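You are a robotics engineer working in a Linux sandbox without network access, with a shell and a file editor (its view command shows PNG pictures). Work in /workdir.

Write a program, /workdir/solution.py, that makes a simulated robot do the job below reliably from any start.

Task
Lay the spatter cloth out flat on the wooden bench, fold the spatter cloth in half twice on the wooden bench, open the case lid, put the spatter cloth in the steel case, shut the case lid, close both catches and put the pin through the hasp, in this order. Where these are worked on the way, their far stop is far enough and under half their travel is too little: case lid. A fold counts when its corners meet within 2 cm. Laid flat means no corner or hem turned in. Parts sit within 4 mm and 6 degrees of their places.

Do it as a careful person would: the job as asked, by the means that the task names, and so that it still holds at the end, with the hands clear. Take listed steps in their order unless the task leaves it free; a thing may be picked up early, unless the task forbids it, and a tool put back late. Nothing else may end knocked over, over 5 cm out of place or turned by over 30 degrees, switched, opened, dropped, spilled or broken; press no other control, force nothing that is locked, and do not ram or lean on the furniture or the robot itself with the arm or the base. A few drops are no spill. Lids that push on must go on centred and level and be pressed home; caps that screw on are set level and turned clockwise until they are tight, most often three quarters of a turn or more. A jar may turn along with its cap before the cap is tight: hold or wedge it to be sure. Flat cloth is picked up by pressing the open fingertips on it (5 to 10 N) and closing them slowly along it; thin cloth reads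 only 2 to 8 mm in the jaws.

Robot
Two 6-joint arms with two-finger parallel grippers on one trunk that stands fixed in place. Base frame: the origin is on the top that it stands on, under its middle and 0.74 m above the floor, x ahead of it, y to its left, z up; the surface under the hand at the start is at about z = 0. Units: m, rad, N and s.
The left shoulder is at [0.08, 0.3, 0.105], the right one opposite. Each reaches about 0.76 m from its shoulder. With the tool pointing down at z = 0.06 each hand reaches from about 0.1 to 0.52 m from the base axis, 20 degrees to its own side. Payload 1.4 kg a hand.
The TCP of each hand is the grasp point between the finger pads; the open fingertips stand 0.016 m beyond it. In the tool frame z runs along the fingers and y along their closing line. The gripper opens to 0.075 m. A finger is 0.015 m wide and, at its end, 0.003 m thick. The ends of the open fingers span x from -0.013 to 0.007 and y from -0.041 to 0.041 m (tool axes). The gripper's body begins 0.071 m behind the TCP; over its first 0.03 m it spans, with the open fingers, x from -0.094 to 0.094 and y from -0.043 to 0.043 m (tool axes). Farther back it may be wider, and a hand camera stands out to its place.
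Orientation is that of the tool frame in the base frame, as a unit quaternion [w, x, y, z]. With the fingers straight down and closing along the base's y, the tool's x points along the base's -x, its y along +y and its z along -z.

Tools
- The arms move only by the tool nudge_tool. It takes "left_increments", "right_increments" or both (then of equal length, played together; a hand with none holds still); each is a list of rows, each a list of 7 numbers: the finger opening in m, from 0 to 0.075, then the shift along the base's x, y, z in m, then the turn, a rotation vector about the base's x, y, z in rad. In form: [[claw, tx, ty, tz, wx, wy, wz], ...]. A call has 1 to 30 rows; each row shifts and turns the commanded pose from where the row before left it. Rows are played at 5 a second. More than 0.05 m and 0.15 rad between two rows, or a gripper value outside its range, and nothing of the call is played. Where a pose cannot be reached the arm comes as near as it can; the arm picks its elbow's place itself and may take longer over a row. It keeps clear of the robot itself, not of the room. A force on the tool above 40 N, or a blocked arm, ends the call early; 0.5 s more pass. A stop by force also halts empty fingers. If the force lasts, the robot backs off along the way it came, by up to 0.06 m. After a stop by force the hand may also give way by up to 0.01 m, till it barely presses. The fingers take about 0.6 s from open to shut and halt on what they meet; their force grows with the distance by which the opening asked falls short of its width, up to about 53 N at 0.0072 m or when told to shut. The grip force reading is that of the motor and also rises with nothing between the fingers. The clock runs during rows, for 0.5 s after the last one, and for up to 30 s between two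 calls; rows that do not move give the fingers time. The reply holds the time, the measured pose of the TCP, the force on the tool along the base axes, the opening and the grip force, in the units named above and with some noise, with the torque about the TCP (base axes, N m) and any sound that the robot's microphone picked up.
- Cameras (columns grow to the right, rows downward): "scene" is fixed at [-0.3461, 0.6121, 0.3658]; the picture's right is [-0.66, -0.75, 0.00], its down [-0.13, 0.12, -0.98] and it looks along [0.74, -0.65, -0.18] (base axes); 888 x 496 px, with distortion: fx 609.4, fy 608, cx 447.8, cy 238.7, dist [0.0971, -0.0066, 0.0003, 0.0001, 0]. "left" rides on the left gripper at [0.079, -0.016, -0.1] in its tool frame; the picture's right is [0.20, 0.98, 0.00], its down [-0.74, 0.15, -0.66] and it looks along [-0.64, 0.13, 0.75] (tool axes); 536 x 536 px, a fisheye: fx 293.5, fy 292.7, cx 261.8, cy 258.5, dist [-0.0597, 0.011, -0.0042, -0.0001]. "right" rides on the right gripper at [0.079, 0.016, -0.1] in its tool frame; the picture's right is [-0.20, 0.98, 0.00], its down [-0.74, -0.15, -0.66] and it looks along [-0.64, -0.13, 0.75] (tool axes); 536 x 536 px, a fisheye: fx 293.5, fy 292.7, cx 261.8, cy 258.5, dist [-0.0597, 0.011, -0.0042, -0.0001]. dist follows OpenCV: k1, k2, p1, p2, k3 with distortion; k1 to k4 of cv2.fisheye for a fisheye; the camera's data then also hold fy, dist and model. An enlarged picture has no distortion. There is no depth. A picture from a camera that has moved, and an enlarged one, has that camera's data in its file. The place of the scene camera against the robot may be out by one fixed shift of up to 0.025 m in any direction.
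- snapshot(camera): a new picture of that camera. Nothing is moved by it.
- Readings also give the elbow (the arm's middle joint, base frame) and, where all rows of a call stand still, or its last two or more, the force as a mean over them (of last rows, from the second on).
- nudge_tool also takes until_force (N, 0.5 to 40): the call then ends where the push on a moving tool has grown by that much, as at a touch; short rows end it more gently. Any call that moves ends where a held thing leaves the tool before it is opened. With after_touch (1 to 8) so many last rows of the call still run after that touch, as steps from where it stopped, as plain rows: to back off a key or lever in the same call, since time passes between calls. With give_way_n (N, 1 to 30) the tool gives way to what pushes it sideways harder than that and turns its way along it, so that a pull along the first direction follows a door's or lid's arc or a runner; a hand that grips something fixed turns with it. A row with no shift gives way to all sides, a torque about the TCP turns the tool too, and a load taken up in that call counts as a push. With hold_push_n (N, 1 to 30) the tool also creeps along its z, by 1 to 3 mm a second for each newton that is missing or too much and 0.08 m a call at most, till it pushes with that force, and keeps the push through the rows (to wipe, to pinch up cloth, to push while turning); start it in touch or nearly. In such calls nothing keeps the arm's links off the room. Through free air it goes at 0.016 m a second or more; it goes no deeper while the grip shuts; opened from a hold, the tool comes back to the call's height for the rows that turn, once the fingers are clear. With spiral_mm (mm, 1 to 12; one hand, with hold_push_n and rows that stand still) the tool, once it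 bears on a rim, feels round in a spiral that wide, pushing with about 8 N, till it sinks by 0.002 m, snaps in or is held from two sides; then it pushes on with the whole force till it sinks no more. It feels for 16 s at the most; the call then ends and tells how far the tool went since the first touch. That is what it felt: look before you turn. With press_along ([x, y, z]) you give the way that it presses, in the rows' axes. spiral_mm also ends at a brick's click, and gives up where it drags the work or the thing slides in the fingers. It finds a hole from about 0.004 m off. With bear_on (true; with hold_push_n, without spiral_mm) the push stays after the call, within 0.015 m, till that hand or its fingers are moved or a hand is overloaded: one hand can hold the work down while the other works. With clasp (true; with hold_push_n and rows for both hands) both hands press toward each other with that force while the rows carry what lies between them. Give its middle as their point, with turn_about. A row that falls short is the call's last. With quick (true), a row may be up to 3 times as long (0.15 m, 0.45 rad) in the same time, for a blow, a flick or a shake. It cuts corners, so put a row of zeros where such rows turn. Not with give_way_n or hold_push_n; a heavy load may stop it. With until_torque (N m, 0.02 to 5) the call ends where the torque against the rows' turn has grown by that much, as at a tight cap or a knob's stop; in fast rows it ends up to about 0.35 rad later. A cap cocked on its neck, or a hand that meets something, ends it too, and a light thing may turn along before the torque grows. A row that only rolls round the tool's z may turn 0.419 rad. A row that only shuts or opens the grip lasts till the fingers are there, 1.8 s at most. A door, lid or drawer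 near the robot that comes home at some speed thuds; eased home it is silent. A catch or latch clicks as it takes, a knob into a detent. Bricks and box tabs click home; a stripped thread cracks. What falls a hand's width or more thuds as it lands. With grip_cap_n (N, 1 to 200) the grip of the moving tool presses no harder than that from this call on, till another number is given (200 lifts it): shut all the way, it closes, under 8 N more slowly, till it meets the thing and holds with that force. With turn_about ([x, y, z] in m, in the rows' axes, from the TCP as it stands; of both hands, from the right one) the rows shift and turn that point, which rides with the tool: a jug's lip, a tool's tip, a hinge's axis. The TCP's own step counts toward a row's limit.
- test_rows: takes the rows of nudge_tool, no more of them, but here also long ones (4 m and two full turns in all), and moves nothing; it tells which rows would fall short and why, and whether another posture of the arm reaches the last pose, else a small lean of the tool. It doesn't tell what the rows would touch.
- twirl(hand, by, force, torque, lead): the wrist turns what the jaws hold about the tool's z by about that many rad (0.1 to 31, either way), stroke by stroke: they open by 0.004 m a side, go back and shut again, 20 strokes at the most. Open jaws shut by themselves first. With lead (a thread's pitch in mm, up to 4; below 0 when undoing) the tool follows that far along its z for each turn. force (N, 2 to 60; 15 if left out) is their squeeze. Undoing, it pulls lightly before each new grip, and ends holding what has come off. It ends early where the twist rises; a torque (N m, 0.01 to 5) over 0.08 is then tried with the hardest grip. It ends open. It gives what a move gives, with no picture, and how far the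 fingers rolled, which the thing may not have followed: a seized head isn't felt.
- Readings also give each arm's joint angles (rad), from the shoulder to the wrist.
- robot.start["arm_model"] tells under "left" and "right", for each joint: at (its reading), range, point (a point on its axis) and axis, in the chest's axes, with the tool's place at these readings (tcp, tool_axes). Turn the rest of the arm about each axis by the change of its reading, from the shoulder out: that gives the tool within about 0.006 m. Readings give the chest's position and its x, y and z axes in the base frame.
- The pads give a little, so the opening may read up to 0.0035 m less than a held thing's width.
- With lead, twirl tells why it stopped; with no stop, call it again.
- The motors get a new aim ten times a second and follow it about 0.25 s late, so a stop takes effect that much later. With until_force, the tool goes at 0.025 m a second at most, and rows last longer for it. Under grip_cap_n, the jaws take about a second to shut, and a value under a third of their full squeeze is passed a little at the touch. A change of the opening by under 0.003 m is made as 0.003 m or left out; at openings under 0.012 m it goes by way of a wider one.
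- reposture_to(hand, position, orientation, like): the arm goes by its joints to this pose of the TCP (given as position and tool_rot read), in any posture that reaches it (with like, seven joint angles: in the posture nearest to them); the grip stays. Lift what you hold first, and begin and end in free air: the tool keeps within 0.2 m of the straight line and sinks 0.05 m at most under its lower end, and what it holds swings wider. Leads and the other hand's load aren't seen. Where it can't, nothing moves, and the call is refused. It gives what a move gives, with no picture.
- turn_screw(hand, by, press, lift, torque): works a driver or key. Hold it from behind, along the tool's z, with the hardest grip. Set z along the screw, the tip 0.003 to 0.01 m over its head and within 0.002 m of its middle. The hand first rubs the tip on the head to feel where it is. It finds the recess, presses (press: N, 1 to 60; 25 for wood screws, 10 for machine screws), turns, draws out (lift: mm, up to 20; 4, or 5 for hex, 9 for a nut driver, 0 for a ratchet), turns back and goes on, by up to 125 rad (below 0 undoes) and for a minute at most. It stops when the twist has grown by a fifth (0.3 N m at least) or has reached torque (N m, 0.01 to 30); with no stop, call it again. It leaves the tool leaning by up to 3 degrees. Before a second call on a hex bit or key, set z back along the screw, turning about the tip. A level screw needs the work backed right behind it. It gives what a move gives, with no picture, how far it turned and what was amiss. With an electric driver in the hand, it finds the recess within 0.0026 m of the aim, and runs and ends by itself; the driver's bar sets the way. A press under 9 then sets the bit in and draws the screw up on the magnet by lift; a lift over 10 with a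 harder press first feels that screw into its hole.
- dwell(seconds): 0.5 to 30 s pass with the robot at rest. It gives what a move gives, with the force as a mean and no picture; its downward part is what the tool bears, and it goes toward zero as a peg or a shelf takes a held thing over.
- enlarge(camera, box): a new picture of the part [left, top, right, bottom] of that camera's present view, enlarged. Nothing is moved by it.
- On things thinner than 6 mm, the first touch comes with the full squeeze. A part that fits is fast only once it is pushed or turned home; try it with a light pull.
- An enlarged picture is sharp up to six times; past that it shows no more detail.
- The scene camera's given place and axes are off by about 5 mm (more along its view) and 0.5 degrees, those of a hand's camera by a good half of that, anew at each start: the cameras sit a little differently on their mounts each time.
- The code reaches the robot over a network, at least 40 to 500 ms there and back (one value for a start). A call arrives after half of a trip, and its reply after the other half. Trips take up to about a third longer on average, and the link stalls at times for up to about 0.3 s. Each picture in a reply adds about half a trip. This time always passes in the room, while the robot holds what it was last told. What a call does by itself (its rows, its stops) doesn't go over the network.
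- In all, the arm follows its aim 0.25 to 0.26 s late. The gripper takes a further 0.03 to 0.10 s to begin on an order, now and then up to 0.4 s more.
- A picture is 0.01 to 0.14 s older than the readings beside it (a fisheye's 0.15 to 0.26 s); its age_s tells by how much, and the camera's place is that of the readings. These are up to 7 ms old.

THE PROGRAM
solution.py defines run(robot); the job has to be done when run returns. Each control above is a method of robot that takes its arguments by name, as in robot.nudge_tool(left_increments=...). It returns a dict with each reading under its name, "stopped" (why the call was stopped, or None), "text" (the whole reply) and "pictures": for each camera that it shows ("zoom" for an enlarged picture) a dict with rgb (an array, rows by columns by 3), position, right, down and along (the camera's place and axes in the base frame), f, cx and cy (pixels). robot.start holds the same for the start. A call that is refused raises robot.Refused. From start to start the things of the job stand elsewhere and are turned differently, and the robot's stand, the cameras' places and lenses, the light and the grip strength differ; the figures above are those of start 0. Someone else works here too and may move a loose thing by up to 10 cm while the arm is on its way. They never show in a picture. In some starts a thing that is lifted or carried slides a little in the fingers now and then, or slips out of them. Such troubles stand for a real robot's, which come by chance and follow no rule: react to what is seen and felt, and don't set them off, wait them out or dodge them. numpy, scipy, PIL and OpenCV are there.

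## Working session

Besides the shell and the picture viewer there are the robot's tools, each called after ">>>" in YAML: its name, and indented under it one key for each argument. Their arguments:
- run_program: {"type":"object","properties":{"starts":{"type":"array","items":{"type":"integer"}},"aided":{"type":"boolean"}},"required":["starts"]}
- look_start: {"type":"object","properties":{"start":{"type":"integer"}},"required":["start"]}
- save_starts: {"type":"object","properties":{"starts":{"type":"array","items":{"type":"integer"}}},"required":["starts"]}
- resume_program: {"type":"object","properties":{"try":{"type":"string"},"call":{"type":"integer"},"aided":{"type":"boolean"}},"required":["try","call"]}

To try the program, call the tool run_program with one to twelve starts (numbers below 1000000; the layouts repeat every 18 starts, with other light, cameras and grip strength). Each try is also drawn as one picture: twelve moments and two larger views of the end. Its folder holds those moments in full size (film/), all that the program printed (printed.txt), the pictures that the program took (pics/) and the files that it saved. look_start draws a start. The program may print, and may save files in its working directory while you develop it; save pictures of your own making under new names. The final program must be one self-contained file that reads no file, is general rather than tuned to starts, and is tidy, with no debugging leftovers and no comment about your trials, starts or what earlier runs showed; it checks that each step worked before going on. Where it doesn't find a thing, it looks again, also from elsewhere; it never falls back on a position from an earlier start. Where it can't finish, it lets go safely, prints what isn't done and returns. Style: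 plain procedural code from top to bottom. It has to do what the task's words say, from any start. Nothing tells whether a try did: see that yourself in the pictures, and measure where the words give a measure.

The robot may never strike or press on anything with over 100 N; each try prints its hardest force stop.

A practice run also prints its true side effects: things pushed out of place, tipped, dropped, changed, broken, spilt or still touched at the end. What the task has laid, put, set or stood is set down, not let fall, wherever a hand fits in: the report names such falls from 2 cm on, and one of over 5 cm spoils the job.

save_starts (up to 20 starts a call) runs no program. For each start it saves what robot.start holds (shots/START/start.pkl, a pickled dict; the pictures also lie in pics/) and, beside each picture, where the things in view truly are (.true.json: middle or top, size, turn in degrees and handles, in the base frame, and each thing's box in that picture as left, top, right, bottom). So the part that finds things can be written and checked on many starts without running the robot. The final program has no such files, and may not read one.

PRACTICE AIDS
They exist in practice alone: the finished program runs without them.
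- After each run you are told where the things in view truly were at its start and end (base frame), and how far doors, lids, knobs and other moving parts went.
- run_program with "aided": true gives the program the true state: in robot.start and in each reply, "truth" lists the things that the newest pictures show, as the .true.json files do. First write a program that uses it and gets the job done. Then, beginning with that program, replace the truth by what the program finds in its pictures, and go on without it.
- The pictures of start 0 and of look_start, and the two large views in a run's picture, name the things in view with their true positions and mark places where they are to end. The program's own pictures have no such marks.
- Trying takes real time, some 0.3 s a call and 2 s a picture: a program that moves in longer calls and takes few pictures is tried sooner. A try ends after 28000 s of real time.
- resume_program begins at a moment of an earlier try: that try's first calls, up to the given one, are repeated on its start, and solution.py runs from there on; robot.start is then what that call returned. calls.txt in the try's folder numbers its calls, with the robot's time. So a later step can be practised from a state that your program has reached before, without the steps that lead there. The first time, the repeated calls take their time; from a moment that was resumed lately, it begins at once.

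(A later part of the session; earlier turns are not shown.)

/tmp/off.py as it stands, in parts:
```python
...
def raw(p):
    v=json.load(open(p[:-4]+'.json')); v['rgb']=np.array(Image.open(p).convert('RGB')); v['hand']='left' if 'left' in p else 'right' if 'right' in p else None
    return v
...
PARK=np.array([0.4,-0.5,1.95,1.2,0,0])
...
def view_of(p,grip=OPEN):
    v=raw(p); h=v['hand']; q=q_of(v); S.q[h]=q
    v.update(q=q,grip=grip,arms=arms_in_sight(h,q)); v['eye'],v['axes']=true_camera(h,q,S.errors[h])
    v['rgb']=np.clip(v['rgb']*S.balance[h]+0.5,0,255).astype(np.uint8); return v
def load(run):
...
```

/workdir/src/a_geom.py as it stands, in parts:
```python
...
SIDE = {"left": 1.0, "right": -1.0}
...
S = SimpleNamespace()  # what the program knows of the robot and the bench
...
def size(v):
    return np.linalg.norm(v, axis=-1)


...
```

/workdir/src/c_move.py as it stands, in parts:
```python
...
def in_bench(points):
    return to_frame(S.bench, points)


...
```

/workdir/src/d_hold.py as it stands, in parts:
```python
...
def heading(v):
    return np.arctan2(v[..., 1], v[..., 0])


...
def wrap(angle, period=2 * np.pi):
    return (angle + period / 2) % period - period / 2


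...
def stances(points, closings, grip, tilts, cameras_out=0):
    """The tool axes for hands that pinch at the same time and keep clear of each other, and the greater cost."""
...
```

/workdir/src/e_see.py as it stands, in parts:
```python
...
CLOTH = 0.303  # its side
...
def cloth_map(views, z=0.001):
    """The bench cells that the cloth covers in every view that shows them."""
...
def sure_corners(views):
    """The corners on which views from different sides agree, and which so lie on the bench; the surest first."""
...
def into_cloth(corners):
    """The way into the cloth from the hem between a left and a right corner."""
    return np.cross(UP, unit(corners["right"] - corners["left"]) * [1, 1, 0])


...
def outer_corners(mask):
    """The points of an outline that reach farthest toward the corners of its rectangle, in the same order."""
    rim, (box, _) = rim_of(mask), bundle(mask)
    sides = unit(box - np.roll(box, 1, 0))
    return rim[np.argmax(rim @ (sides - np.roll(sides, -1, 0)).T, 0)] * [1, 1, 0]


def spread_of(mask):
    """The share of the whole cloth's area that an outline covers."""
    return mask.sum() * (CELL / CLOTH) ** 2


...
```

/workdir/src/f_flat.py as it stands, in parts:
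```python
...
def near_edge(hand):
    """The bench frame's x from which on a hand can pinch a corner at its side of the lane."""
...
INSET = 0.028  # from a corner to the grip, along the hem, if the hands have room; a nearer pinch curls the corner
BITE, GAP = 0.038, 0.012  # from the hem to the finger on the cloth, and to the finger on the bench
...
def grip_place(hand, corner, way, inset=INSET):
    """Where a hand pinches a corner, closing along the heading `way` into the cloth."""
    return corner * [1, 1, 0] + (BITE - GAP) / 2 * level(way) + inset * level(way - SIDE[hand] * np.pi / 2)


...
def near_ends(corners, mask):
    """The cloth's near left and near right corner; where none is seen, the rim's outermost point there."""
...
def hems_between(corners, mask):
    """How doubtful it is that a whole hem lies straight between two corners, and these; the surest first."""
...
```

View /tmp/f242.png

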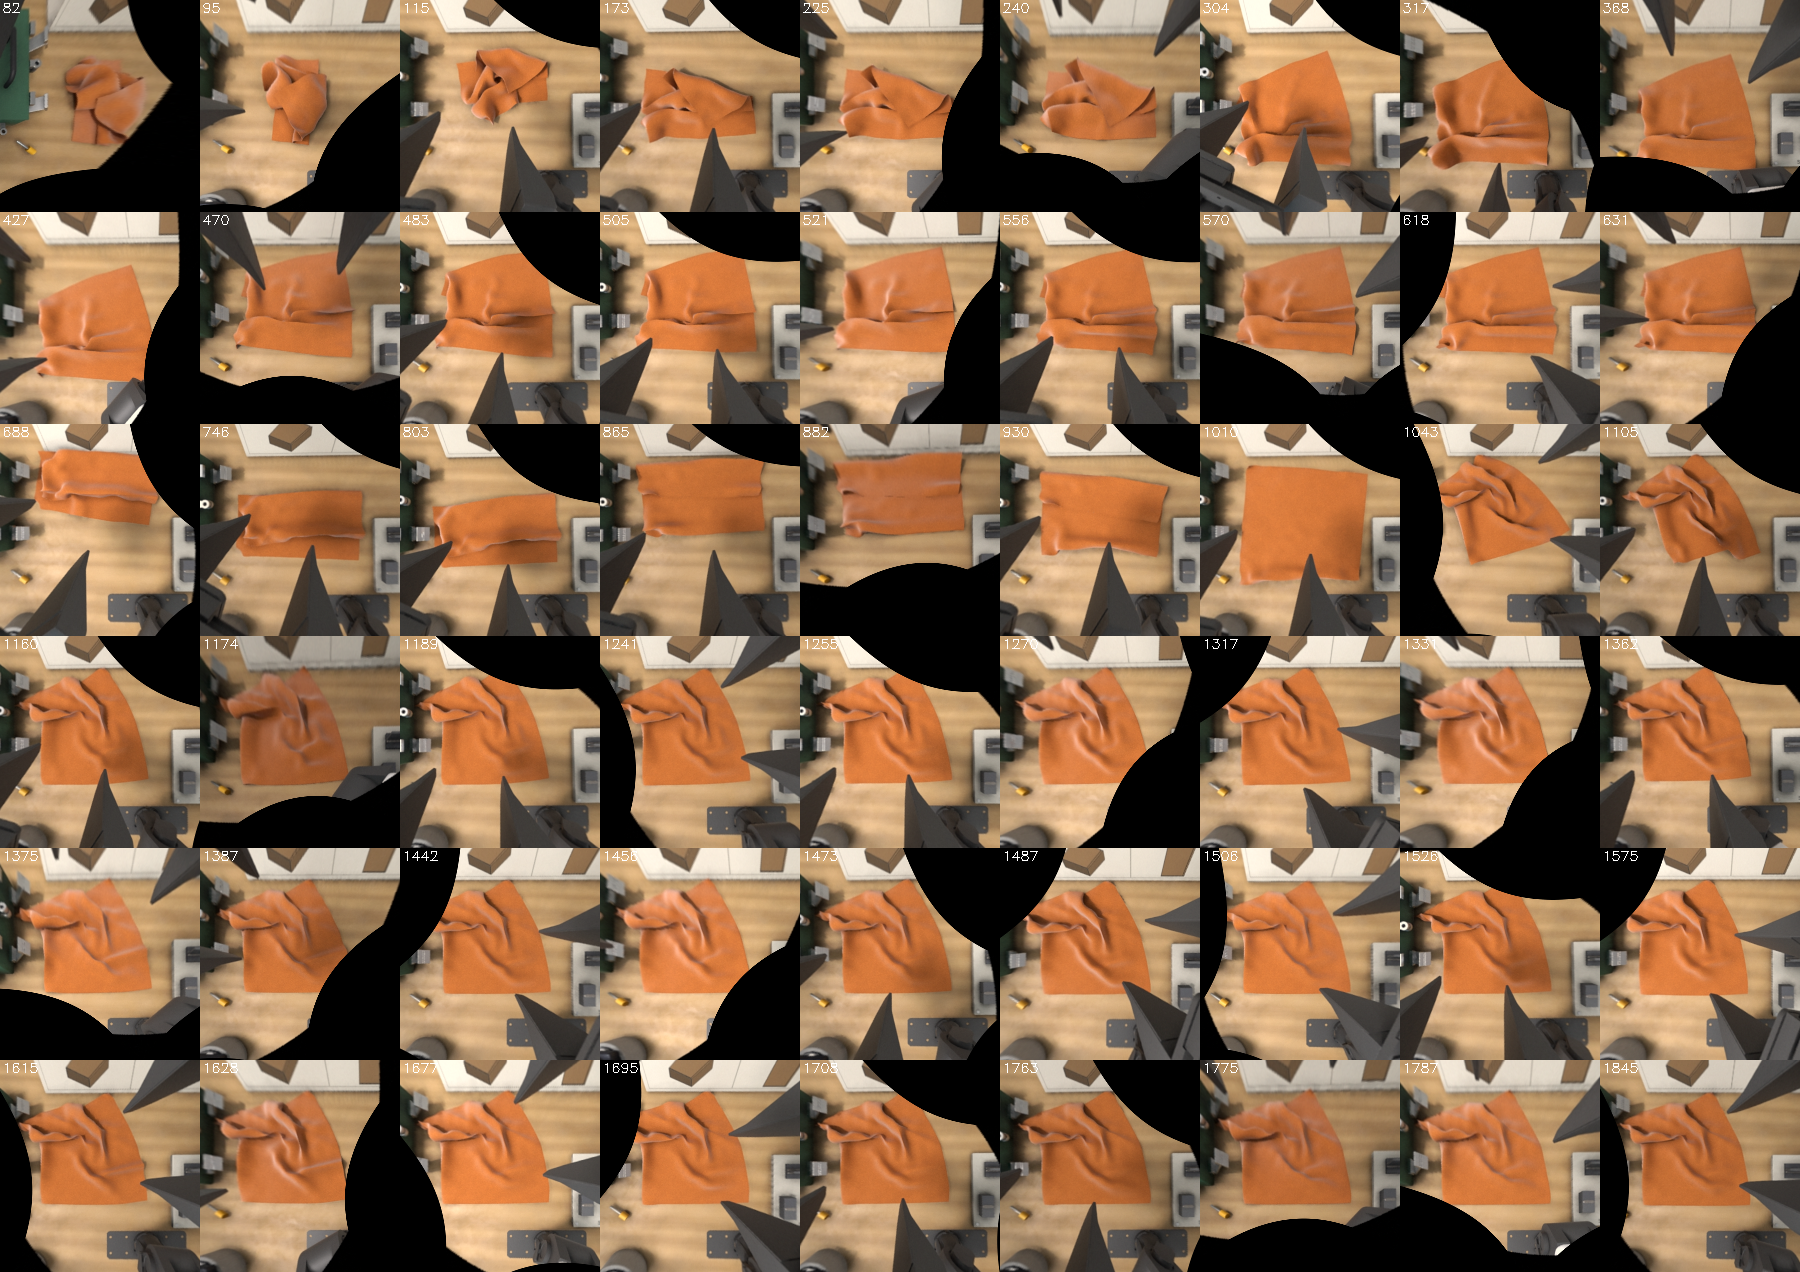

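View /tmp/m.png

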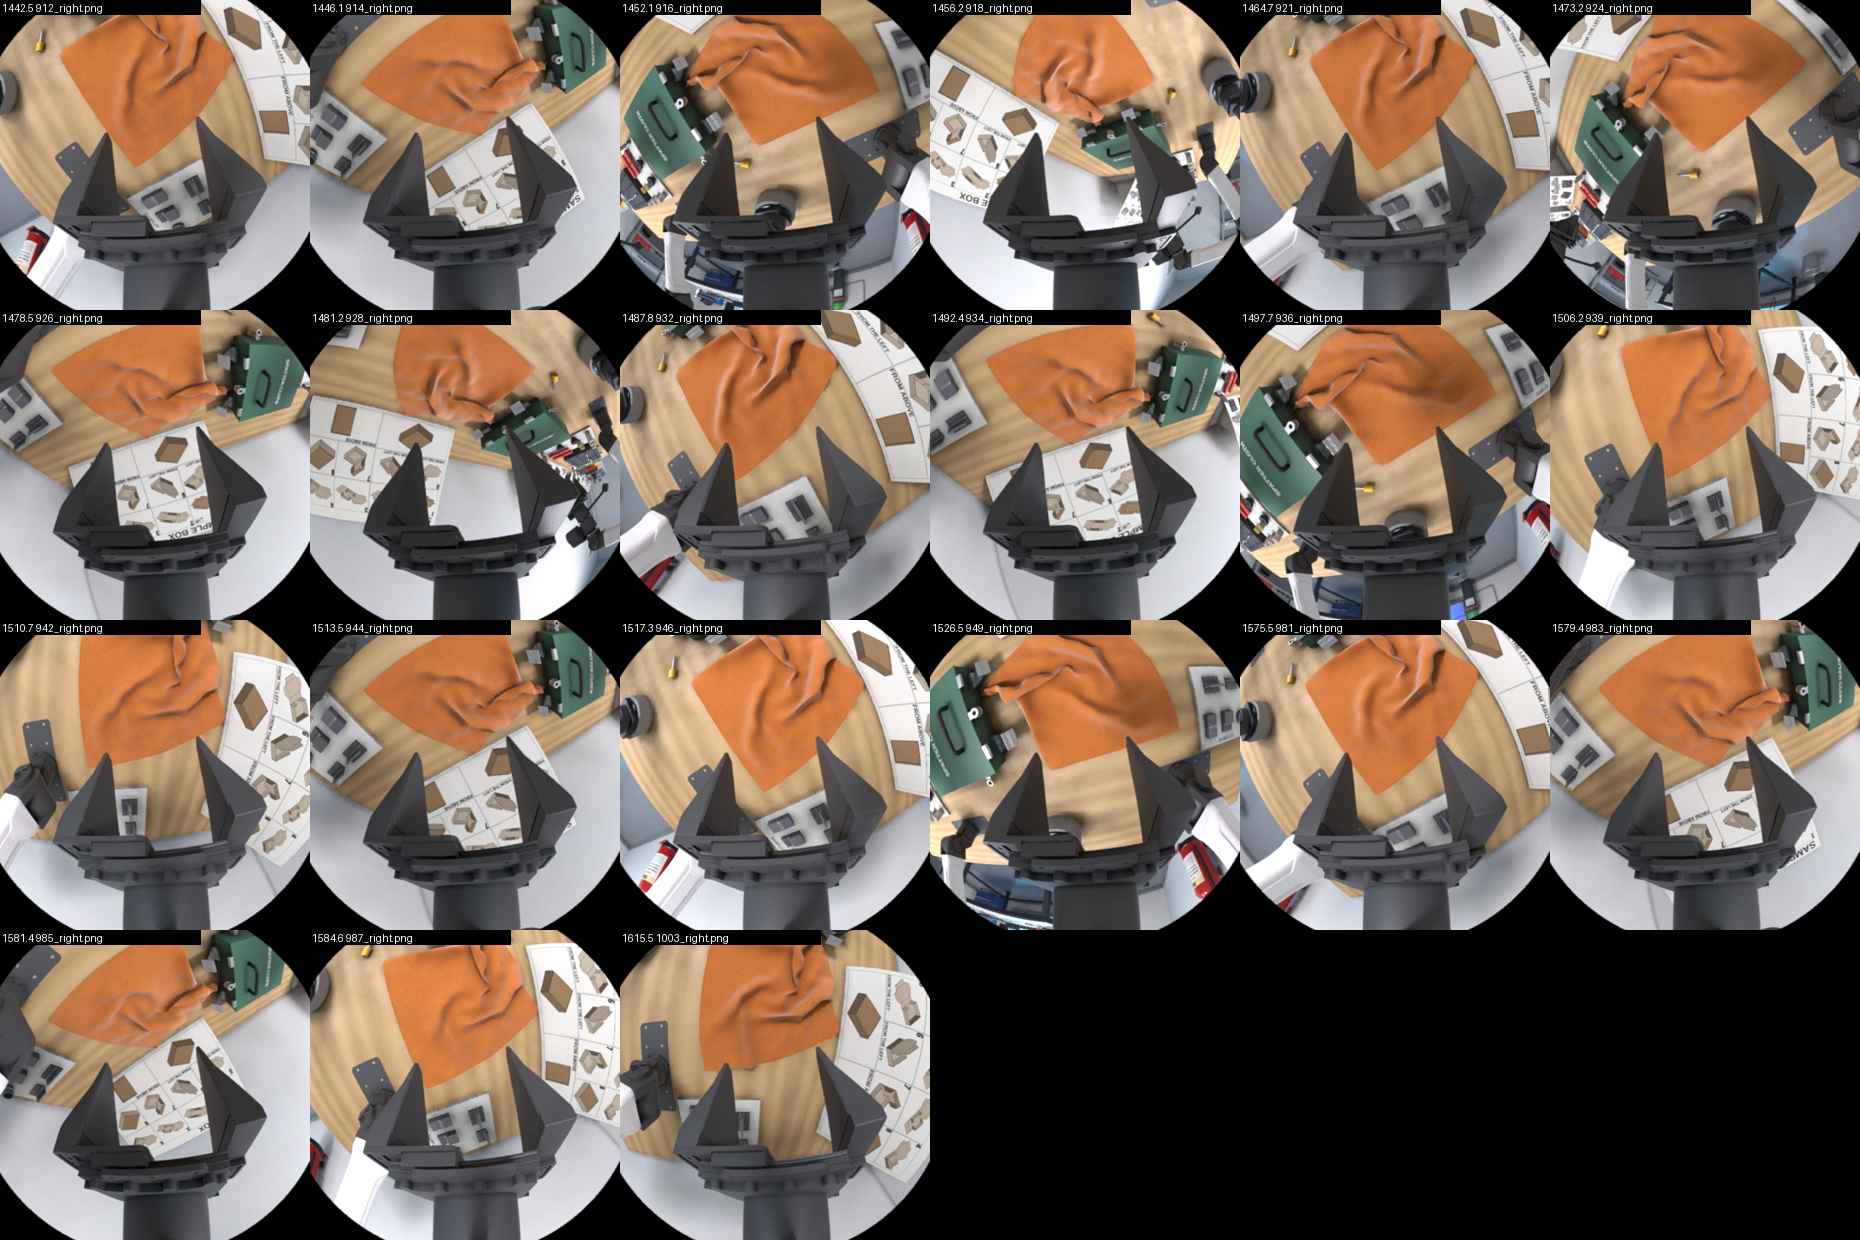

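```bash
cd /workdir; sed -n 45,135p src/e_see.py
```

```text
def map_points(z=0.001):
    return at_bench(MAP_X[:, None], MAP_Y, z)


def from_map(pixels, z=0.001):
    return at_bench(MAP_X[0] + CELL * pixels[..., 1], MAP_Y[0] + CELL * pixels[..., 0], z)


def cloth_map(views, z=0.001):
    """The bench cells that the cloth covers in every view that shows them."""
    points = map_points(z)
    seen = [sample(view, unhidden(view), points) > 0.99 for view in views]
    orange = np.min([np.where(s, sample(view, orangeness(view), points), 9) for view, s in zip(views, seen)], 0)
    seen = np.any(seen, 0)
    mask = cv2.morphologyEx((seen & (orange > 0.5)).astype(np.uint8), cv2.MORPH_CLOSE, np.ones((5, 5)))
    parts = blobs(mask, 3000)
    return cv2.drawContours(0 * mask, [outline(parts[0])], -1, 1, -1) if parts else None


def corners_of(mask):
    """The sharp, square corners of an outline, each with its two straight edges and how far these run."""
    line = from_map(outline(mask).astype(float))
    run = np.r_[0, np.cumsum(size(np.diff(line[::5], axis=0)))]
    line = np.stack([np.interp(np.arange(0, run[-1], CELL), np.interp(np.arange(len(line)) / 5, np.arange(len(run)), run), c)
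                     for c in line.T], -1)
    ahead, behind = unit(np.roll(line, -18, 0) - line), unit(np.roll(line, 18, 0) - line)
    sharp = np.where(np.cross(ahead, behind)[:, 2] > 0, (ahead * behind).sum(1), -1)
    found = []
    for k in np.nonzero((sharp > -0.55) & (sharp >= np.max([np.roll(sharp, s) for s in range(-14, 15)], 0)))[0]:
        edges = []
        for way in (1, -1):
            side = line[(k + way * np.arange(4, 330)) % len(line)]
            for count in (22, 30, 45, 70, 100, 130, 160, 190, 210, 230, 250, 270, 290):
                middle = side[:count].mean(0)
                along = np.linalg.svd(side[:count] - middle, full_matrices=False)[2][0]
                bow = size(np.cross(side[:count] - middle, along)).max()
                if count > 22 and bow > 0.0015 + 0.015 * count * CELL:
                    break
                if count <= 45:
                    edge = dict(middle=middle, along=along * np.sign(along @ (middle - line[k])), bow=bow)
                edge["run"] = (count + 4) * CELL
            edges.append(edge)
        a, b = edges
        skew = np.arcsin(np.clip(a["along"] @ b["along"], -1, 1))
        if abs(skew) < 0.6:
            gone = np.linalg.lstsq(np.c_[a["along"], -b["along"]], b["middle"] - a["middle"], rcond=None)[0][0]
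            point = a["middle"] + gone * a["along"]
            doubt = abs(skew) / 0.2 + size(line - point).min() / 0.004 + (a["bow"] + b["bow"]) / 0.004
            found.append(dict(point=point, edges=edges, inward=unit(a["along"] + b["along"]), doubt=doubt))
    return found


def roughness(view, points):
    """How strongly the cloth's shading breaks at a grid of points 1 mm apart: hems and creases stand out."""
    shade = np.log(sample(view, view["rgb"].sum(-1, dtype=np.float32), points) + 10)
    return abs(cv2.GaussianBlur(shade, (0, 0), 1.2) - cv2.GaussianBlur(shade, (0, 0), 3))


def corners_in(view):
    """The corners that one view shows clear of anything that hides the cloth, with how rough each is."""
    mask, found = cloth_map([view]), []
    for corner in [] if mask is None else corners_of(mask):
        a, b = (edge["along"] for edge in corner["edges"])
        steps = np.arange(-0.006, 0.06, CELL)
        patch = corner["point"] + steps[:, None, None] * a + steps[:, None] * b
        seen = sample(view, unhidden(view), patch) > 0.99
        if seen[:25, :25].all():
            inner = roughness(view, patch[10:, 10:])[3:-10, 3:-10][seen[13:-10, 13:-10]]
            found.append(dict(corner, rough=np.percentile(inner, 97)))
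    return found


def sure_corners(views):
    """The corners on which views from different sides agree, and which so lie on the bench; the surest first."""
    sightings = sorted((c for view in views for c in corners_in(view)), key=lambda c: c["doubt"])
    sure = []
    while sightings:
        first = sightings[0]
        alike = [size(c["point"] - first["point"]) < 0.01 and c["inward"] @ first["inward"] > 0.9 for c in sightings]
        group = [c for c, same in zip(sightings, alike) if same]
        sightings = [c for c, same in zip(sightings, alike) if not same]
        if len(group) > 1:
            points, rough = np.array([c["point"] for c in group]), min(c["rough"] for c in group)
            doubt = np.mean([c["doubt"] for c in group]) + size(points.std(0)) / 0.003 + min(rough / 0.06, 1.5)
            sure.append(dict(first, point=points.mean(0), rough=rough, doubt=doubt))
    return sorted(sure, key=lambda c: c["doubt"])


def survey(middle):
    """Views of the cloth, sought first about `middle`, that show all its rim twice; and its outline."""
    park("left")
```

View /tmp/f239.png

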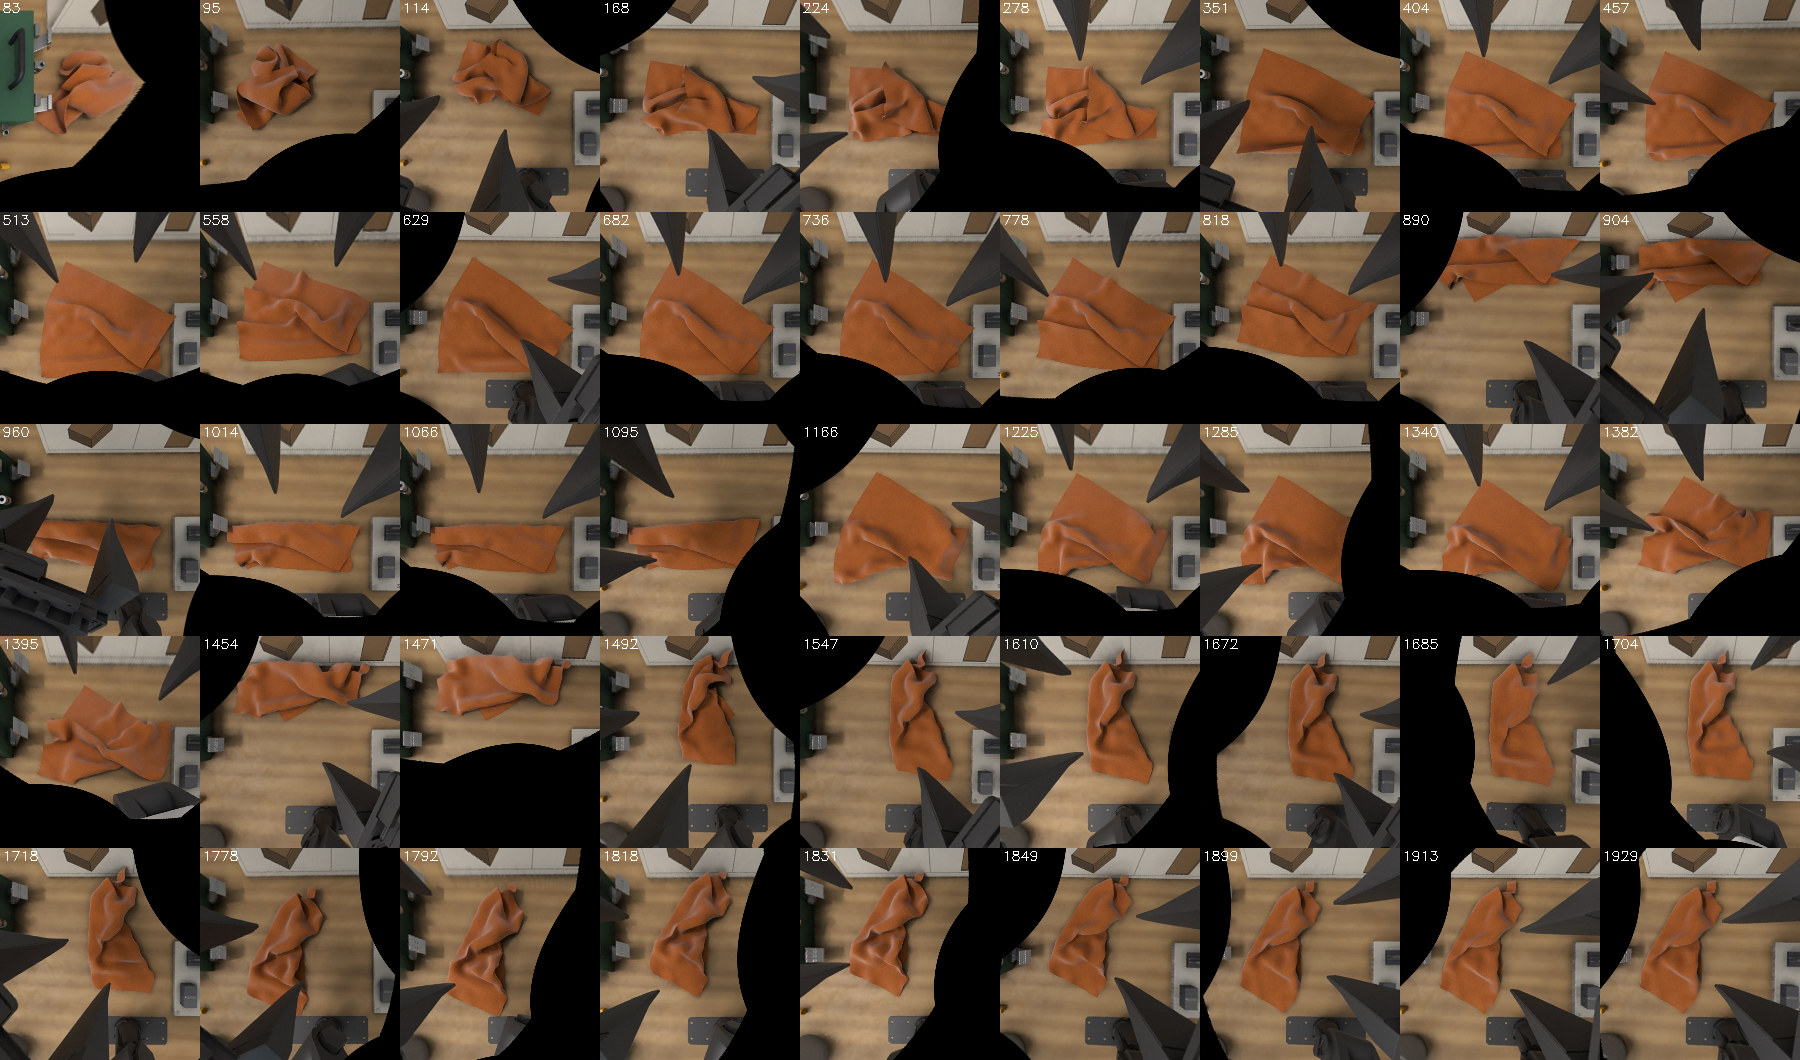

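View /tmp/f243.png

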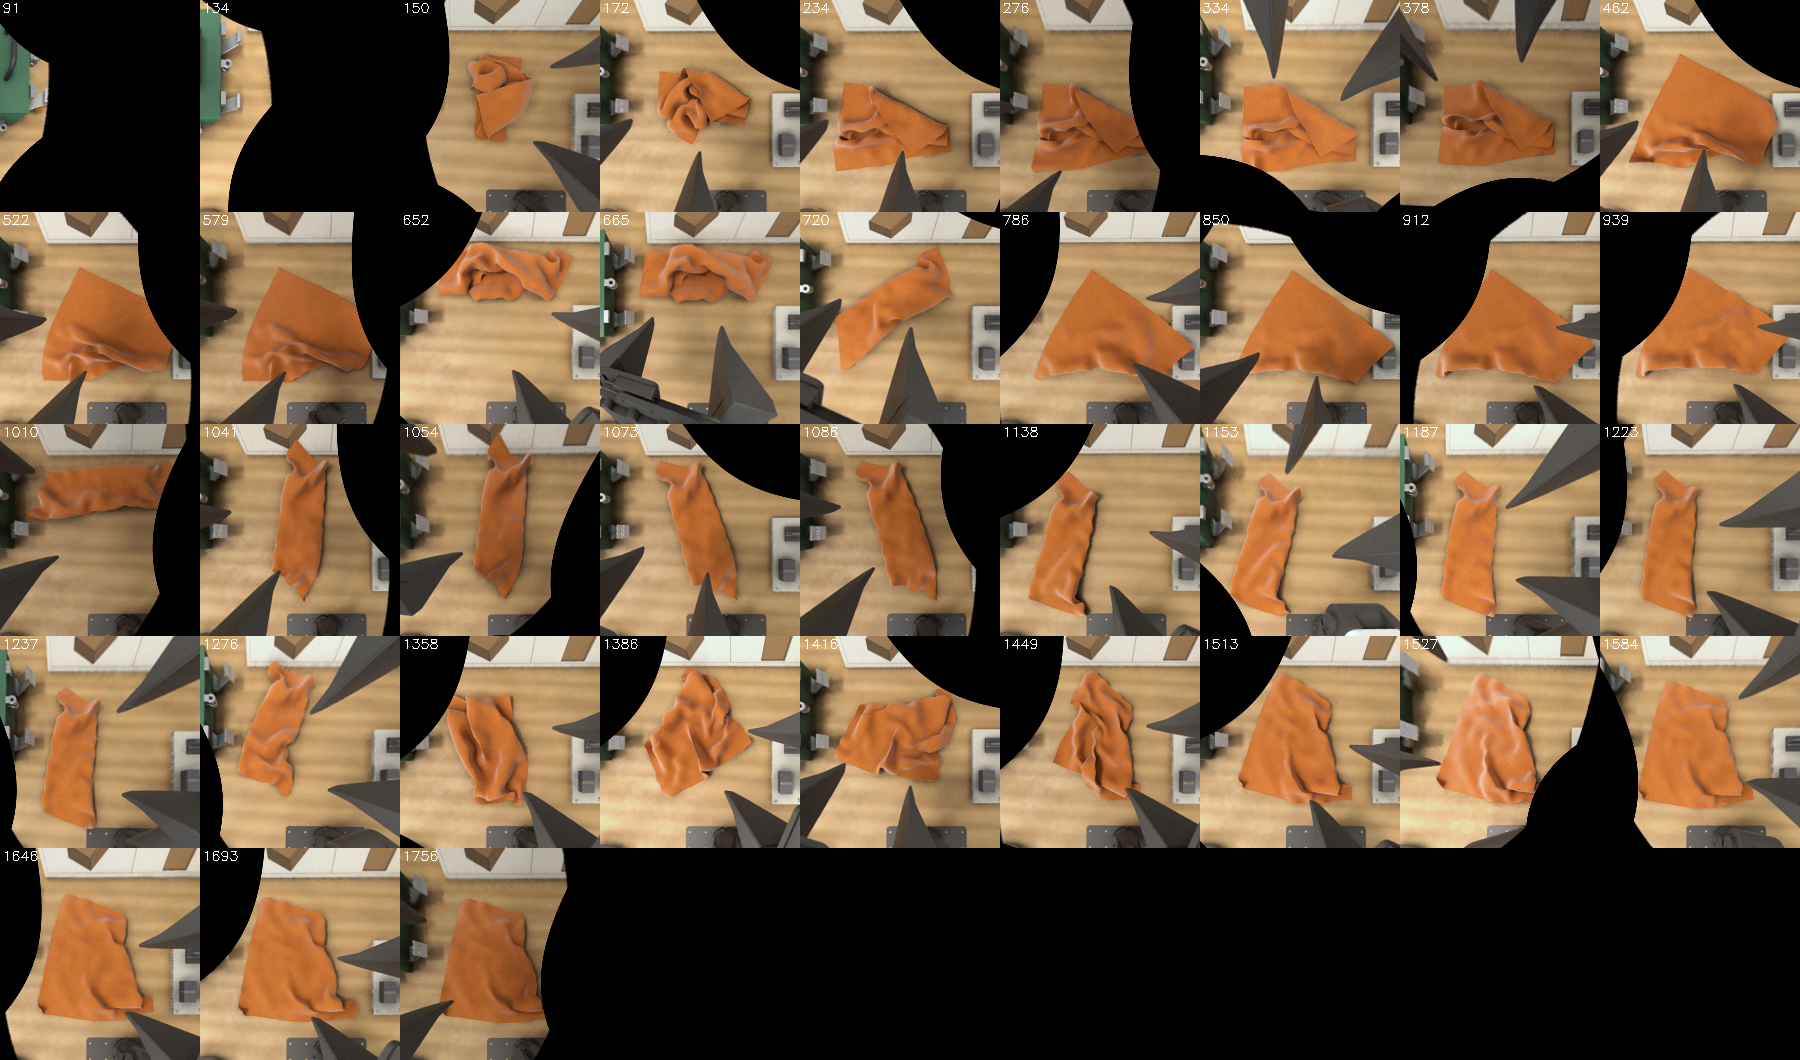

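View /tmp/f237.png

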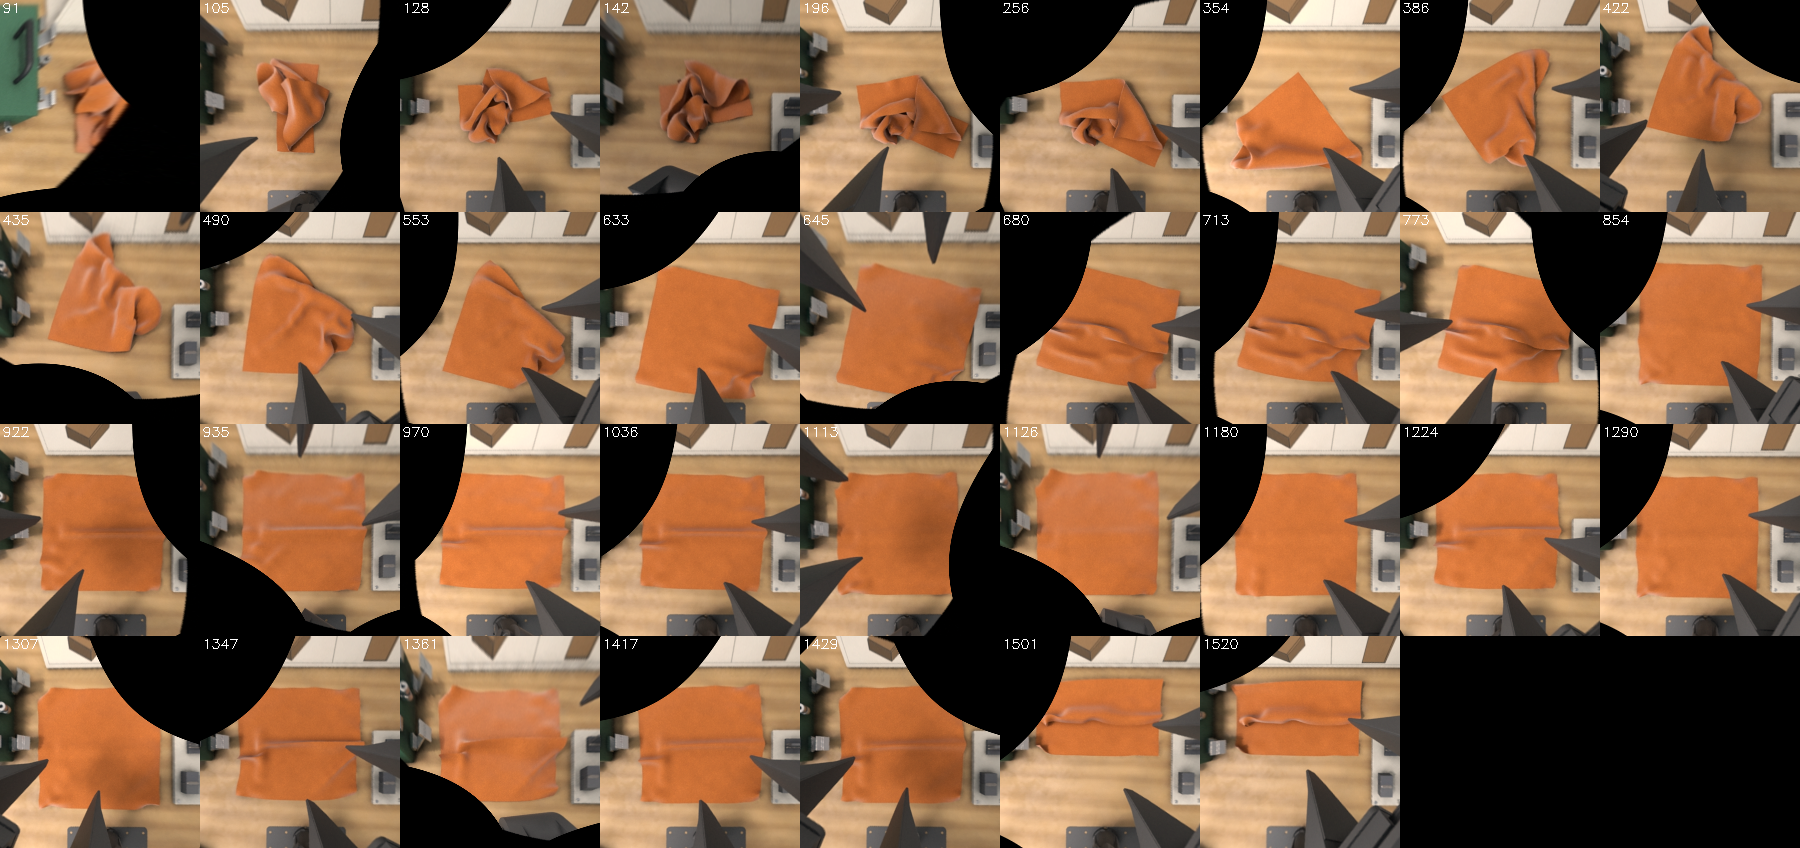

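```bash
cd /workdir; sed -n 133,166p src/e_see.py; sed -n 195,234p src/e_see.py; cat > /tmp/off5.py <<'E'
exec(open('/tmp/off.py').read().split("if __name__")[0])
np.set_printoptions(precision=3,suppress=True,linewidth=200)
def surveys(n):
    run=f'runs/053_start{n}'; s=load(run); groups=[]; lastc=-9
    for (c,t),p in s[21:]:
        v=raw(p)
        if v['hand']!='right' or v['position'][2]<0.16: lastc=-9; continue
        if c-lastc<=2: groups[-1].append((t,p))
        else: groups.append([(t,p)])
        lastc=c
    return [g for g in groups if len(g)>=2]
def views_of(g):
    S.q={h:PARK*[SIDE[h],1,1,1,1,1] for h in SIDE}
    return [view_of(p) for t,p in g]
if __name__=='__main__':
    n=int(sys.argv[1]); gs=surveys(n); S.lid_open=False
    S.near={h:near_edge(h) for h in SIDE}; out=[f'{n} bench {S.bench} near {S.near}']
    for g in gs:
        views=views_of(g); mask=cloth_map(views)
        if mask is None: continue
        c=outer_corners(mask); sides,diag=size(c-np.roll(c,1,0)),size(c[:2]-c[2:])
        sc=sure_corners(views); ends=near_ends(sc,mask); hs=hems_between(sc,mask)[:2]
        ways=dict.fromkeys(SIDE,heading(into_cloth({h:e['point'] for h,e in ends.items()})))
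        span=size(ends['left']['point']-ends['right']['point']); ins=np.clip((span-0.205)/2,0.018,INSET)
        cost=stances({h:grip_place(h,e['point'],ways[h],ins) for h,e in ends.items()},ways,BITE+GAP,dict.fromkeys(SIDE,0))[1]
        out.append('%5.0f n%d sp %.3f sd %.3f dg %.3f | '%(g[0][0],len(g),spread_of(mask),sides.min()/CLOTH,diag.min()/CLOTH/2**.5)+' '.join('%s%s'%(in_bench(e['point'])[:2],'' if e['seen'] else '?') for e in ends.values())+' span %.3f cost %.1f | '%(span,min(cost,99))+' '.join('%.0f@%.1f'%(d,wrap(S.bench[2]-heading(into_cloth(e)))) for d,e in hs if d<20))
    print('\n'.join(out))
E
for n in 237 242 239 243 240; do OMP_NUM_THREADS=1 python3 /tmp/off5.py $n > /tmp/o$n.txt 2>&1 & done; wait; cat /tmp/o237.txt /tmp/o242.txt
```

```text
def survey(middle):
    """Views of the cloth, sought first about `middle`, that show all its rim twice; and its outline."""
    park("left")
    views, spots = [], square(middle, 0.36)
    for _ in range(4):
        views.append(look_over("right", spots, views))
        mask = cloth_map(views)
        if mask is None:
            spots = square(middle, 0.5, 7)
            continue
        rim = outline(cv2.dilate(mask, np.ones((15, 15))))
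        spots = from_map(rim[::len(rim) // 36])
        if (np.sum([shows("right", view["q"], spots)[0] for view in views], 0) >= 2).all():
            break
    if mask is None:
        raise Failed("the cloth was not found")
    return views, mask


def rim_of(mask):
    return from_map(outline(mask).astype(float))


def middle_of(mask):
    return from_map(np.argwhere(mask).mean(0)[::-1], 0)


def edge_of(mask, outward):
    """Where an outline ends along `outward` from its middle."""
    rim = rim_of(mask) - middle_of(mask)
    ends = rim[abs(rim @ np.cross(UP, outward)) < 0.025] @ outward
    return middle_of(mask) + np.percentile(ends[ends > 0], 70) * outward


    return min(fits, key=lambda fit: fit[0])[1:] if fits else None


def into_cloth(corners):
    """The way into the cloth from the hem between a left and a right corner."""
    return np.cross(UP, unit(corners["right"] - corners["left"]) * [1, 1, 0])


def bundle(mask):
    """The least rectangle round an outline: its corners from the near left one counterclockwise, and its sides."""
    box = from_map(cv2.boxPoints(cv2.minAreaRect(outline(mask))))
    box = box[np.argsort((heading(box - box.mean(0)) - S.bench[2] - np.pi / 2) % (2 * np.pi))]
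    return box, size(box[[1, 3]] - box[0])


def outer_corners(mask):
    """The points of an outline that reach farthest toward the corners of its rectangle, in the same order."""
    rim, (box, _) = rim_of(mask), bundle(mask)
    sides = unit(box - np.roll(box, 1, 0))
    return rim[np.argmax(rim @ (sides - np.roll(sides, -1, 0)).T, 0)] * [1, 1, 0]


def spread_of(mask):
    """The share of the whole cloth's area that an outline covers."""
    return mask.sum() * (CELL / CLOTH) ** 2


def fill_of(mask):
    """The share of the least rectangle round it that an outline covers."""
    return mask.sum() * CELL ** 2 / bundle(mask)[1].prod()


def turn_between(before, after):
    """By how much an outline has turned counterclockwise since an earlier one."""
    angles, reaches = np.radians(np.arange(0, 360, 5)), []
    for mask in (before, after):
        rim = rim_of(mask) - middle_of(mask)
        reaches.append([(size(rim) * (abs(wrap(heading(rim) - angle)) < 0.07)).max() for angle in angles])
    steps = np.arange(-4, 28)
    return angles[1] * steps[np.argmax([np.corrcoef(np.roll(reaches[0], k), reaches[1])[0, 1] for k in steps])]
237 bench [ 0.372  0.043 -0.002] near {'left': np.float64(-0.20201577793471934), 'right': np.float64(-0.22201577793471935)}
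   97 n3 sp 0.286 sd 0.294 dg 0.549 | [-0.18  -0.272] [-0.184 -0.365] span 0.093 cost 7.4 | 10@-1.5 13@0.1
  129 n4 sp 0.318 sd 0.282 dg 0.554 | [-0.145 -0.255]? [-0.085 -0.465] span 0.218 cost 0.1 | 11@3.0 14@-1.8
  196 n4 sp 0.382 sd 0.303 dg 0.625 | [-0.121 -0.23 ] [-0.198 -0.464] span 0.246 cost 1.2 | 10@0.3 11@-2.8
  257 n4 sp 0.406 sd 0.313 dg 0.646 | [-0.112 -0.226] [-0.219 -0.467] span 0.264 cost 2.5 | 10@0.4 11@-2.7
  354 n4 sp 0.511 sd 0.369 dg 0.650 | [-0.203 -0.158]? [-0.222 -0.477]? span 0.320 cost 0.1 | 9@2.5
  387 n4 sp 0.503 sd 0.385 dg 0.607 | [-0.041 -0.182] [-0.21 -0.3 ] span 0.207 cost 99.0 | 8@1.0 11@2.8
  431 n2 sp 0.516 sd 0.367 dg 0.661 | [-0.117 -0.197] [-0.081 -0.477]? span 0.282 cost 0.2 | 
  491 n4 sp 0.635 sd 0.584 dg 0.723 | [-0.199 -0.186] [-0.14  -0.449]? span 0.270 cost 0.1 | 
  554 n4 sp 0.656 sd 0.311 dg 0.734 | [-0.199 -0.186] [-0.19  -0.482]? span 0.296 cost 0.1 | 
  633 n4 sp 0.991 sd 0.907 dg 0.936 | [-0.227 -0.167] [-0.265 -0.472] span 0.307 cost 48.0 | 7@1.8 9@0.1
  681 n4 sp 0.888 sd 0.831 dg 0.904 | [-0.184 -0.17 ] [-0.243 -0.474] span 0.310 cost 2.2 | 8@0.2 8@-1.3
  714 n4 sp 0.865 sd 0.779 dg 0.880 | [-0.188 -0.175]? [-0.227 -0.476] span 0.303 cost 0.3 | 8@-1.3 10@-3.0
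  773 n4 sp 0.855 sd 0.771 dg 0.874 | [-0.19  -0.171] [-0.229 -0.478] span 0.309 cost 0.4 | 7@0.1 8@1.8
  854 n4 sp 1.002 sd 0.947 dg 0.961 | [-0.232 -0.177] [-0.234 -0.47 ] span 0.293 cost 1.3 | 7@-1.5 7@3.1
  931 n3 sp 0.976 sd 0.927 dg 0.944 | [-0.215 -0.179] [-0.216 -0.479] span 0.300 cost 0.3 | 6@1.6 7@0.0
  971 n4 sp 0.929 sd 0.856 dg 0.908 | [-0.199 -0.178]? [-0.207 -0.481] span 0.303 cost 0.0 | 9@-1.5
 1036 n4 sp 0.937 sd 0.869 dg 0.921 | [-0.205 -0.179] [-0.22  -0.477] span 0.298 cost 0.2 | 5@0.1 8@1.6
 1113 n4 sp 1.001 sd 0.898 dg 0.937 | [-0.226 -0.175]? [-0.226 -0.471] span 0.296 cost 0.5 | 9@-1.6 10@-3.1
 1180 n4 sp 1.011 sd 0.891 dg 0.939 | [-0.227 -0.166] [-0.229 -0.468] span 0.302 cost 0.9 | 6@0.0 7@-1.6
 1224 n4 sp 0.936 sd 0.858 dg 0.907 | [-0.198 -0.163] [-0.21  -0.468] span 0.305 cost 0.0 | 7@0.0 8@-1.6
 1290 n3 sp 0.985 sd 0.876 dg 0.925 | [-0.234 -0.172] [-0.217 -0.475]? span 0.304 cost 0.4 | 
 1356 n3 sp 0.893 sd 0.862 dg 0.873 | [-0.198 -0.167] [-0.196 -0.468]? span 0.301 cost 0.0 | 10@-3.1 10@1.7
 1418 n4 sp 0.966 sd 0.842 dg 0.913 | [-0.213 -0.182] [-0.209 -0.476]? span 0.294 cost 0.3 | 
 1501 n3 sp 0.633 sd 0.487 dg 0.829 | [-0.07  -0.172]? [-0.099 -0.479] span 0.308 cost 0.5 | 
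242 bench [0.321 0.146 0.001] near {'left': np.float64(-0.17059588990059046), 'right': np.float64(-0.15059588990059045)}
   91 n3 sp 0.286 sd 0.296 dg 0.505 | [-0.153 -0.26 ] [-0.163 -0.352] span 0.092 cost 4.1 | 10@-1.4 12@0.1
  115 n3 sp 0.323 sd 0.328 dg 0.511 | [-0.084 -0.266]? [-0.051 -0.451] span 0.188 cost 2.9 | 15@-0.4 16@1.0
  173 n4 sp 0.434 sd 0.308 dg 0.627 | [-0.157 -0.203] [-0.135 -0.472] span 0.270 cost 7.9 | 6@-0.1 9@-2.9
  226 n4 sp 0.436 sd 0.317 dg 0.676 | [-0.101 -0.175] [-0.141 -0.471] span 0.299 cost 0.2 | 10@0.1 13@1.7
  305 n4 sp 0.693 sd 0.547 dg 0.786 | [-0.179 -0.162]? [-0.214 -0.449]? span 0.289 cost 99.0 | 
  369 n4 sp 0.730 sd 0.640 dg 0.817 | [-0.216 -0.181]? [-0.214 -0.474]? span 0.293 cost 99.0 | 10@2.8
  428 n4 sp 0.742 sd 0.617 dg 0.823 | [-0.206 -0.178]? [-0.222 -0.472]? span 0.294 cost 99.0 | 
  470 n2 sp 0.694 sd 0.629 dg 0.795 | [-0.136 -0.169] [-0.166 -0.461] span 0.293 cost 15.2 | 8@0.1
  484 n2 sp 0.694 sd 0.599 dg 0.793 | [-0.132 -0.163]? [-0.164 -0.461]? span 0.300 cost 8.0 | 
  506 n4 sp 0.684 sd 0.624 dg 0.792 | [-0.14  -0.175] [-0.15  -0.475] span 0.300 cost 0.3 | 6@-1.7 7@0.0
  557 n4 sp 0.680 sd 0.566 dg 0.783 | [-0.125 -0.171]? [-0.158 -0.461] span 0.292 cost 2.4 | 7@-1.7 9@2.9
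  618 n4 sp 0.686 sd 0.597 dg 0.785 | [-0.136 -0.174]? [-0.154 -0.466] span 0.293 cost 0.9 | 7@-1.7 9@2.9
  689 n4 sp 0.530 sd 0.462 dg 0.757 | [-0.008 -0.179]? [-0.053 -0.453] span 0.278 cost 0.1 | 5@-3.1 8@-1.4
  746 n4 sp 0.553 sd 0.500 dg 0.785 | [-0.128 -0.186]? [-0.141 -0.476] span 0.290 cost 0.4 | 8@3.1 9@-1.5
  803 n4 sp 0.552 sd 0.498 dg 0.779 | [-0.153 -0.182]? [-0.146 -0.475] span 0.293 cost 0.4 | 9@-1.6 17@-1.4
  866 n4 sp 0.606 sd 0.565 dg 0.793 | [-0.072 -0.193]? [-0.066 -0.494] span 0.302 cost 0.2 | 
  931 n4 sp 0.614 sd 0.589 dg 0.837 | [-0.126 -0.181] [-0.135 -0.475] span 0.294 cost 0.3 | 7@0.0 10@1.6
 1010 n4 sp 0.913 sd 0.874 dg 0.932 | [-0.203 -0.181] [-0.196 -0.48 ] span 0.299 cost 57.7 | 5@-1.5 5@-3.0
 1043 n4 sp 0.598 sd 0.617 dg 0.640 | [-0.153 -0.254] [-0.061 -0.508] span 0.270 cost 0.8 | 7@-0.3 12@-2.5
 1105 n3 sp 0.557 sd 0.705 dg 0.648 | [-0.15  -0.261] [-0.125 -0.48 ] span 0.220 cost 5.3 | 11@-0.1
 1169 n3 sp 0.712 sd 0.752 dg 0.774 | [-0.171 -0.183] [-0.154 -0.452]? span 0.269 cost 8.1 | 15@1.8 17@2.9
 1180 n3 sp 0.718 sd 0.697 dg 0.776 | [-0.171 -0.182] [-0.157 -0.453] span 0.272 cost 5.7 | 6@-0.1
 1241 n4 sp 0.720 sd 0.704 dg 0.773 | [-0.173 -0.188] [-0.161 -0.46 ] span 0.272 cost 14.0 | 6@-0.0 9@-1.9
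 1264 n3 sp 0.721 sd 0.732 dg 0.775 | [-0.171 -0.187] [-0.16  -0.457]? span 0.270 cost 9.8 | 
 1317 n4 sp 0.727 sd 0.704 dg 0.775 | [-0.172 -0.187] [-0.162 -0.46 ] span 0.273 cost 16.9 | 6@-0.0 9@-1.9
 1372 n3 sp 0.709 sd 0.724 dg 0.757 | [-0.163 -0.19 ] [-0.151 -0.459]? span 0.270 cost 7.5 | 
 1384 n4 sp 0.699 sd 0.686 dg 0.754 | [-0.163 -0.19 ] [-0.153 -0.461] span 0.271 cost 6.2 | 6@-0.0 7@-1.9
 1442 n4 sp 0.714 sd 0.682 dg 0.759 | [-0.163 -0.189] [-0.159 -0.46 ] span 0.272 cost 6.7 | 6@-0.0 9@-1.9
 1473 n3 sp 0.715 sd 0.690 dg 0.761 | [-0.161 -0.19 ] [-0.158 -0.461] span 0.271 cost 6.2 | 6@-0.0 9@-1.9
 1488 n3 sp 0.711 sd 0.693 dg 0.754 | [-0.165 -0.189] [-0.158 -0.461] span 0.272 cost 6.1 | 6@-0.0
 1511 n3 sp 0.717 sd 0.702 dg 0.763 | [-0.165 -0.189] [-0.159 -0.46 ] span 0.271 cost 7.1 | 5@-0.0 8@-1.9
 1576 n4 sp 0.718 sd 0.713 dg 0.778 | [-0.166 -0.18 ] [-0.163 -0.452] span 0.272 cost 13.1 | 5@-0.0 8@-1.9
 1624 n3 sp 0.694 sd 0.695 dg 0.756 | [-0.155 -0.183] [-0.15  -0.452] span 0.269 cost 7.5 | 6@-0.0 8@-1.9
 1677 n3 sp 0.710 sd 0.699 dg 0.761 | [-0.158 -0.186]? [-0.156 -0.454] span 0.268 cost 9.0 | 
 1699 n4 sp 0.718 sd 0.702 dg 0.767 | [-0.162 -0.184] [-0.154 -0.454] span 0.270 cost 6.7 | 5@-0.0 14@1.2
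 1771 n3 sp 0.712 sd 0.737 dg 0.768 | [-0.161 -0.187] [-0.16  -0.459] span 0.272 cost 7.4 | 6@-0.0 9@-1.9
 1784 n4 sp 0.705 sd 0.692 dg 0.761 | [-0.162 -0.188] [-0.161 -0.46 ] span 0.272 cost 10.5 | 6@-0.0 9@-1.9
 1854 n3 sp 0.724 sd 0.697 dg 0.768 | [-0.163 -0.188] [-0.161 -0.459] span 0.271 cost 9.5 | 6@-0.0 15@1.2
 1868 n4 sp 0.718 sd 0.695 dg 0.766 | [-0.163 -0.188] [-0.161 -0.46 ] span 0.272 cost 10.4 | 6@-0.0 8@-1.9
```

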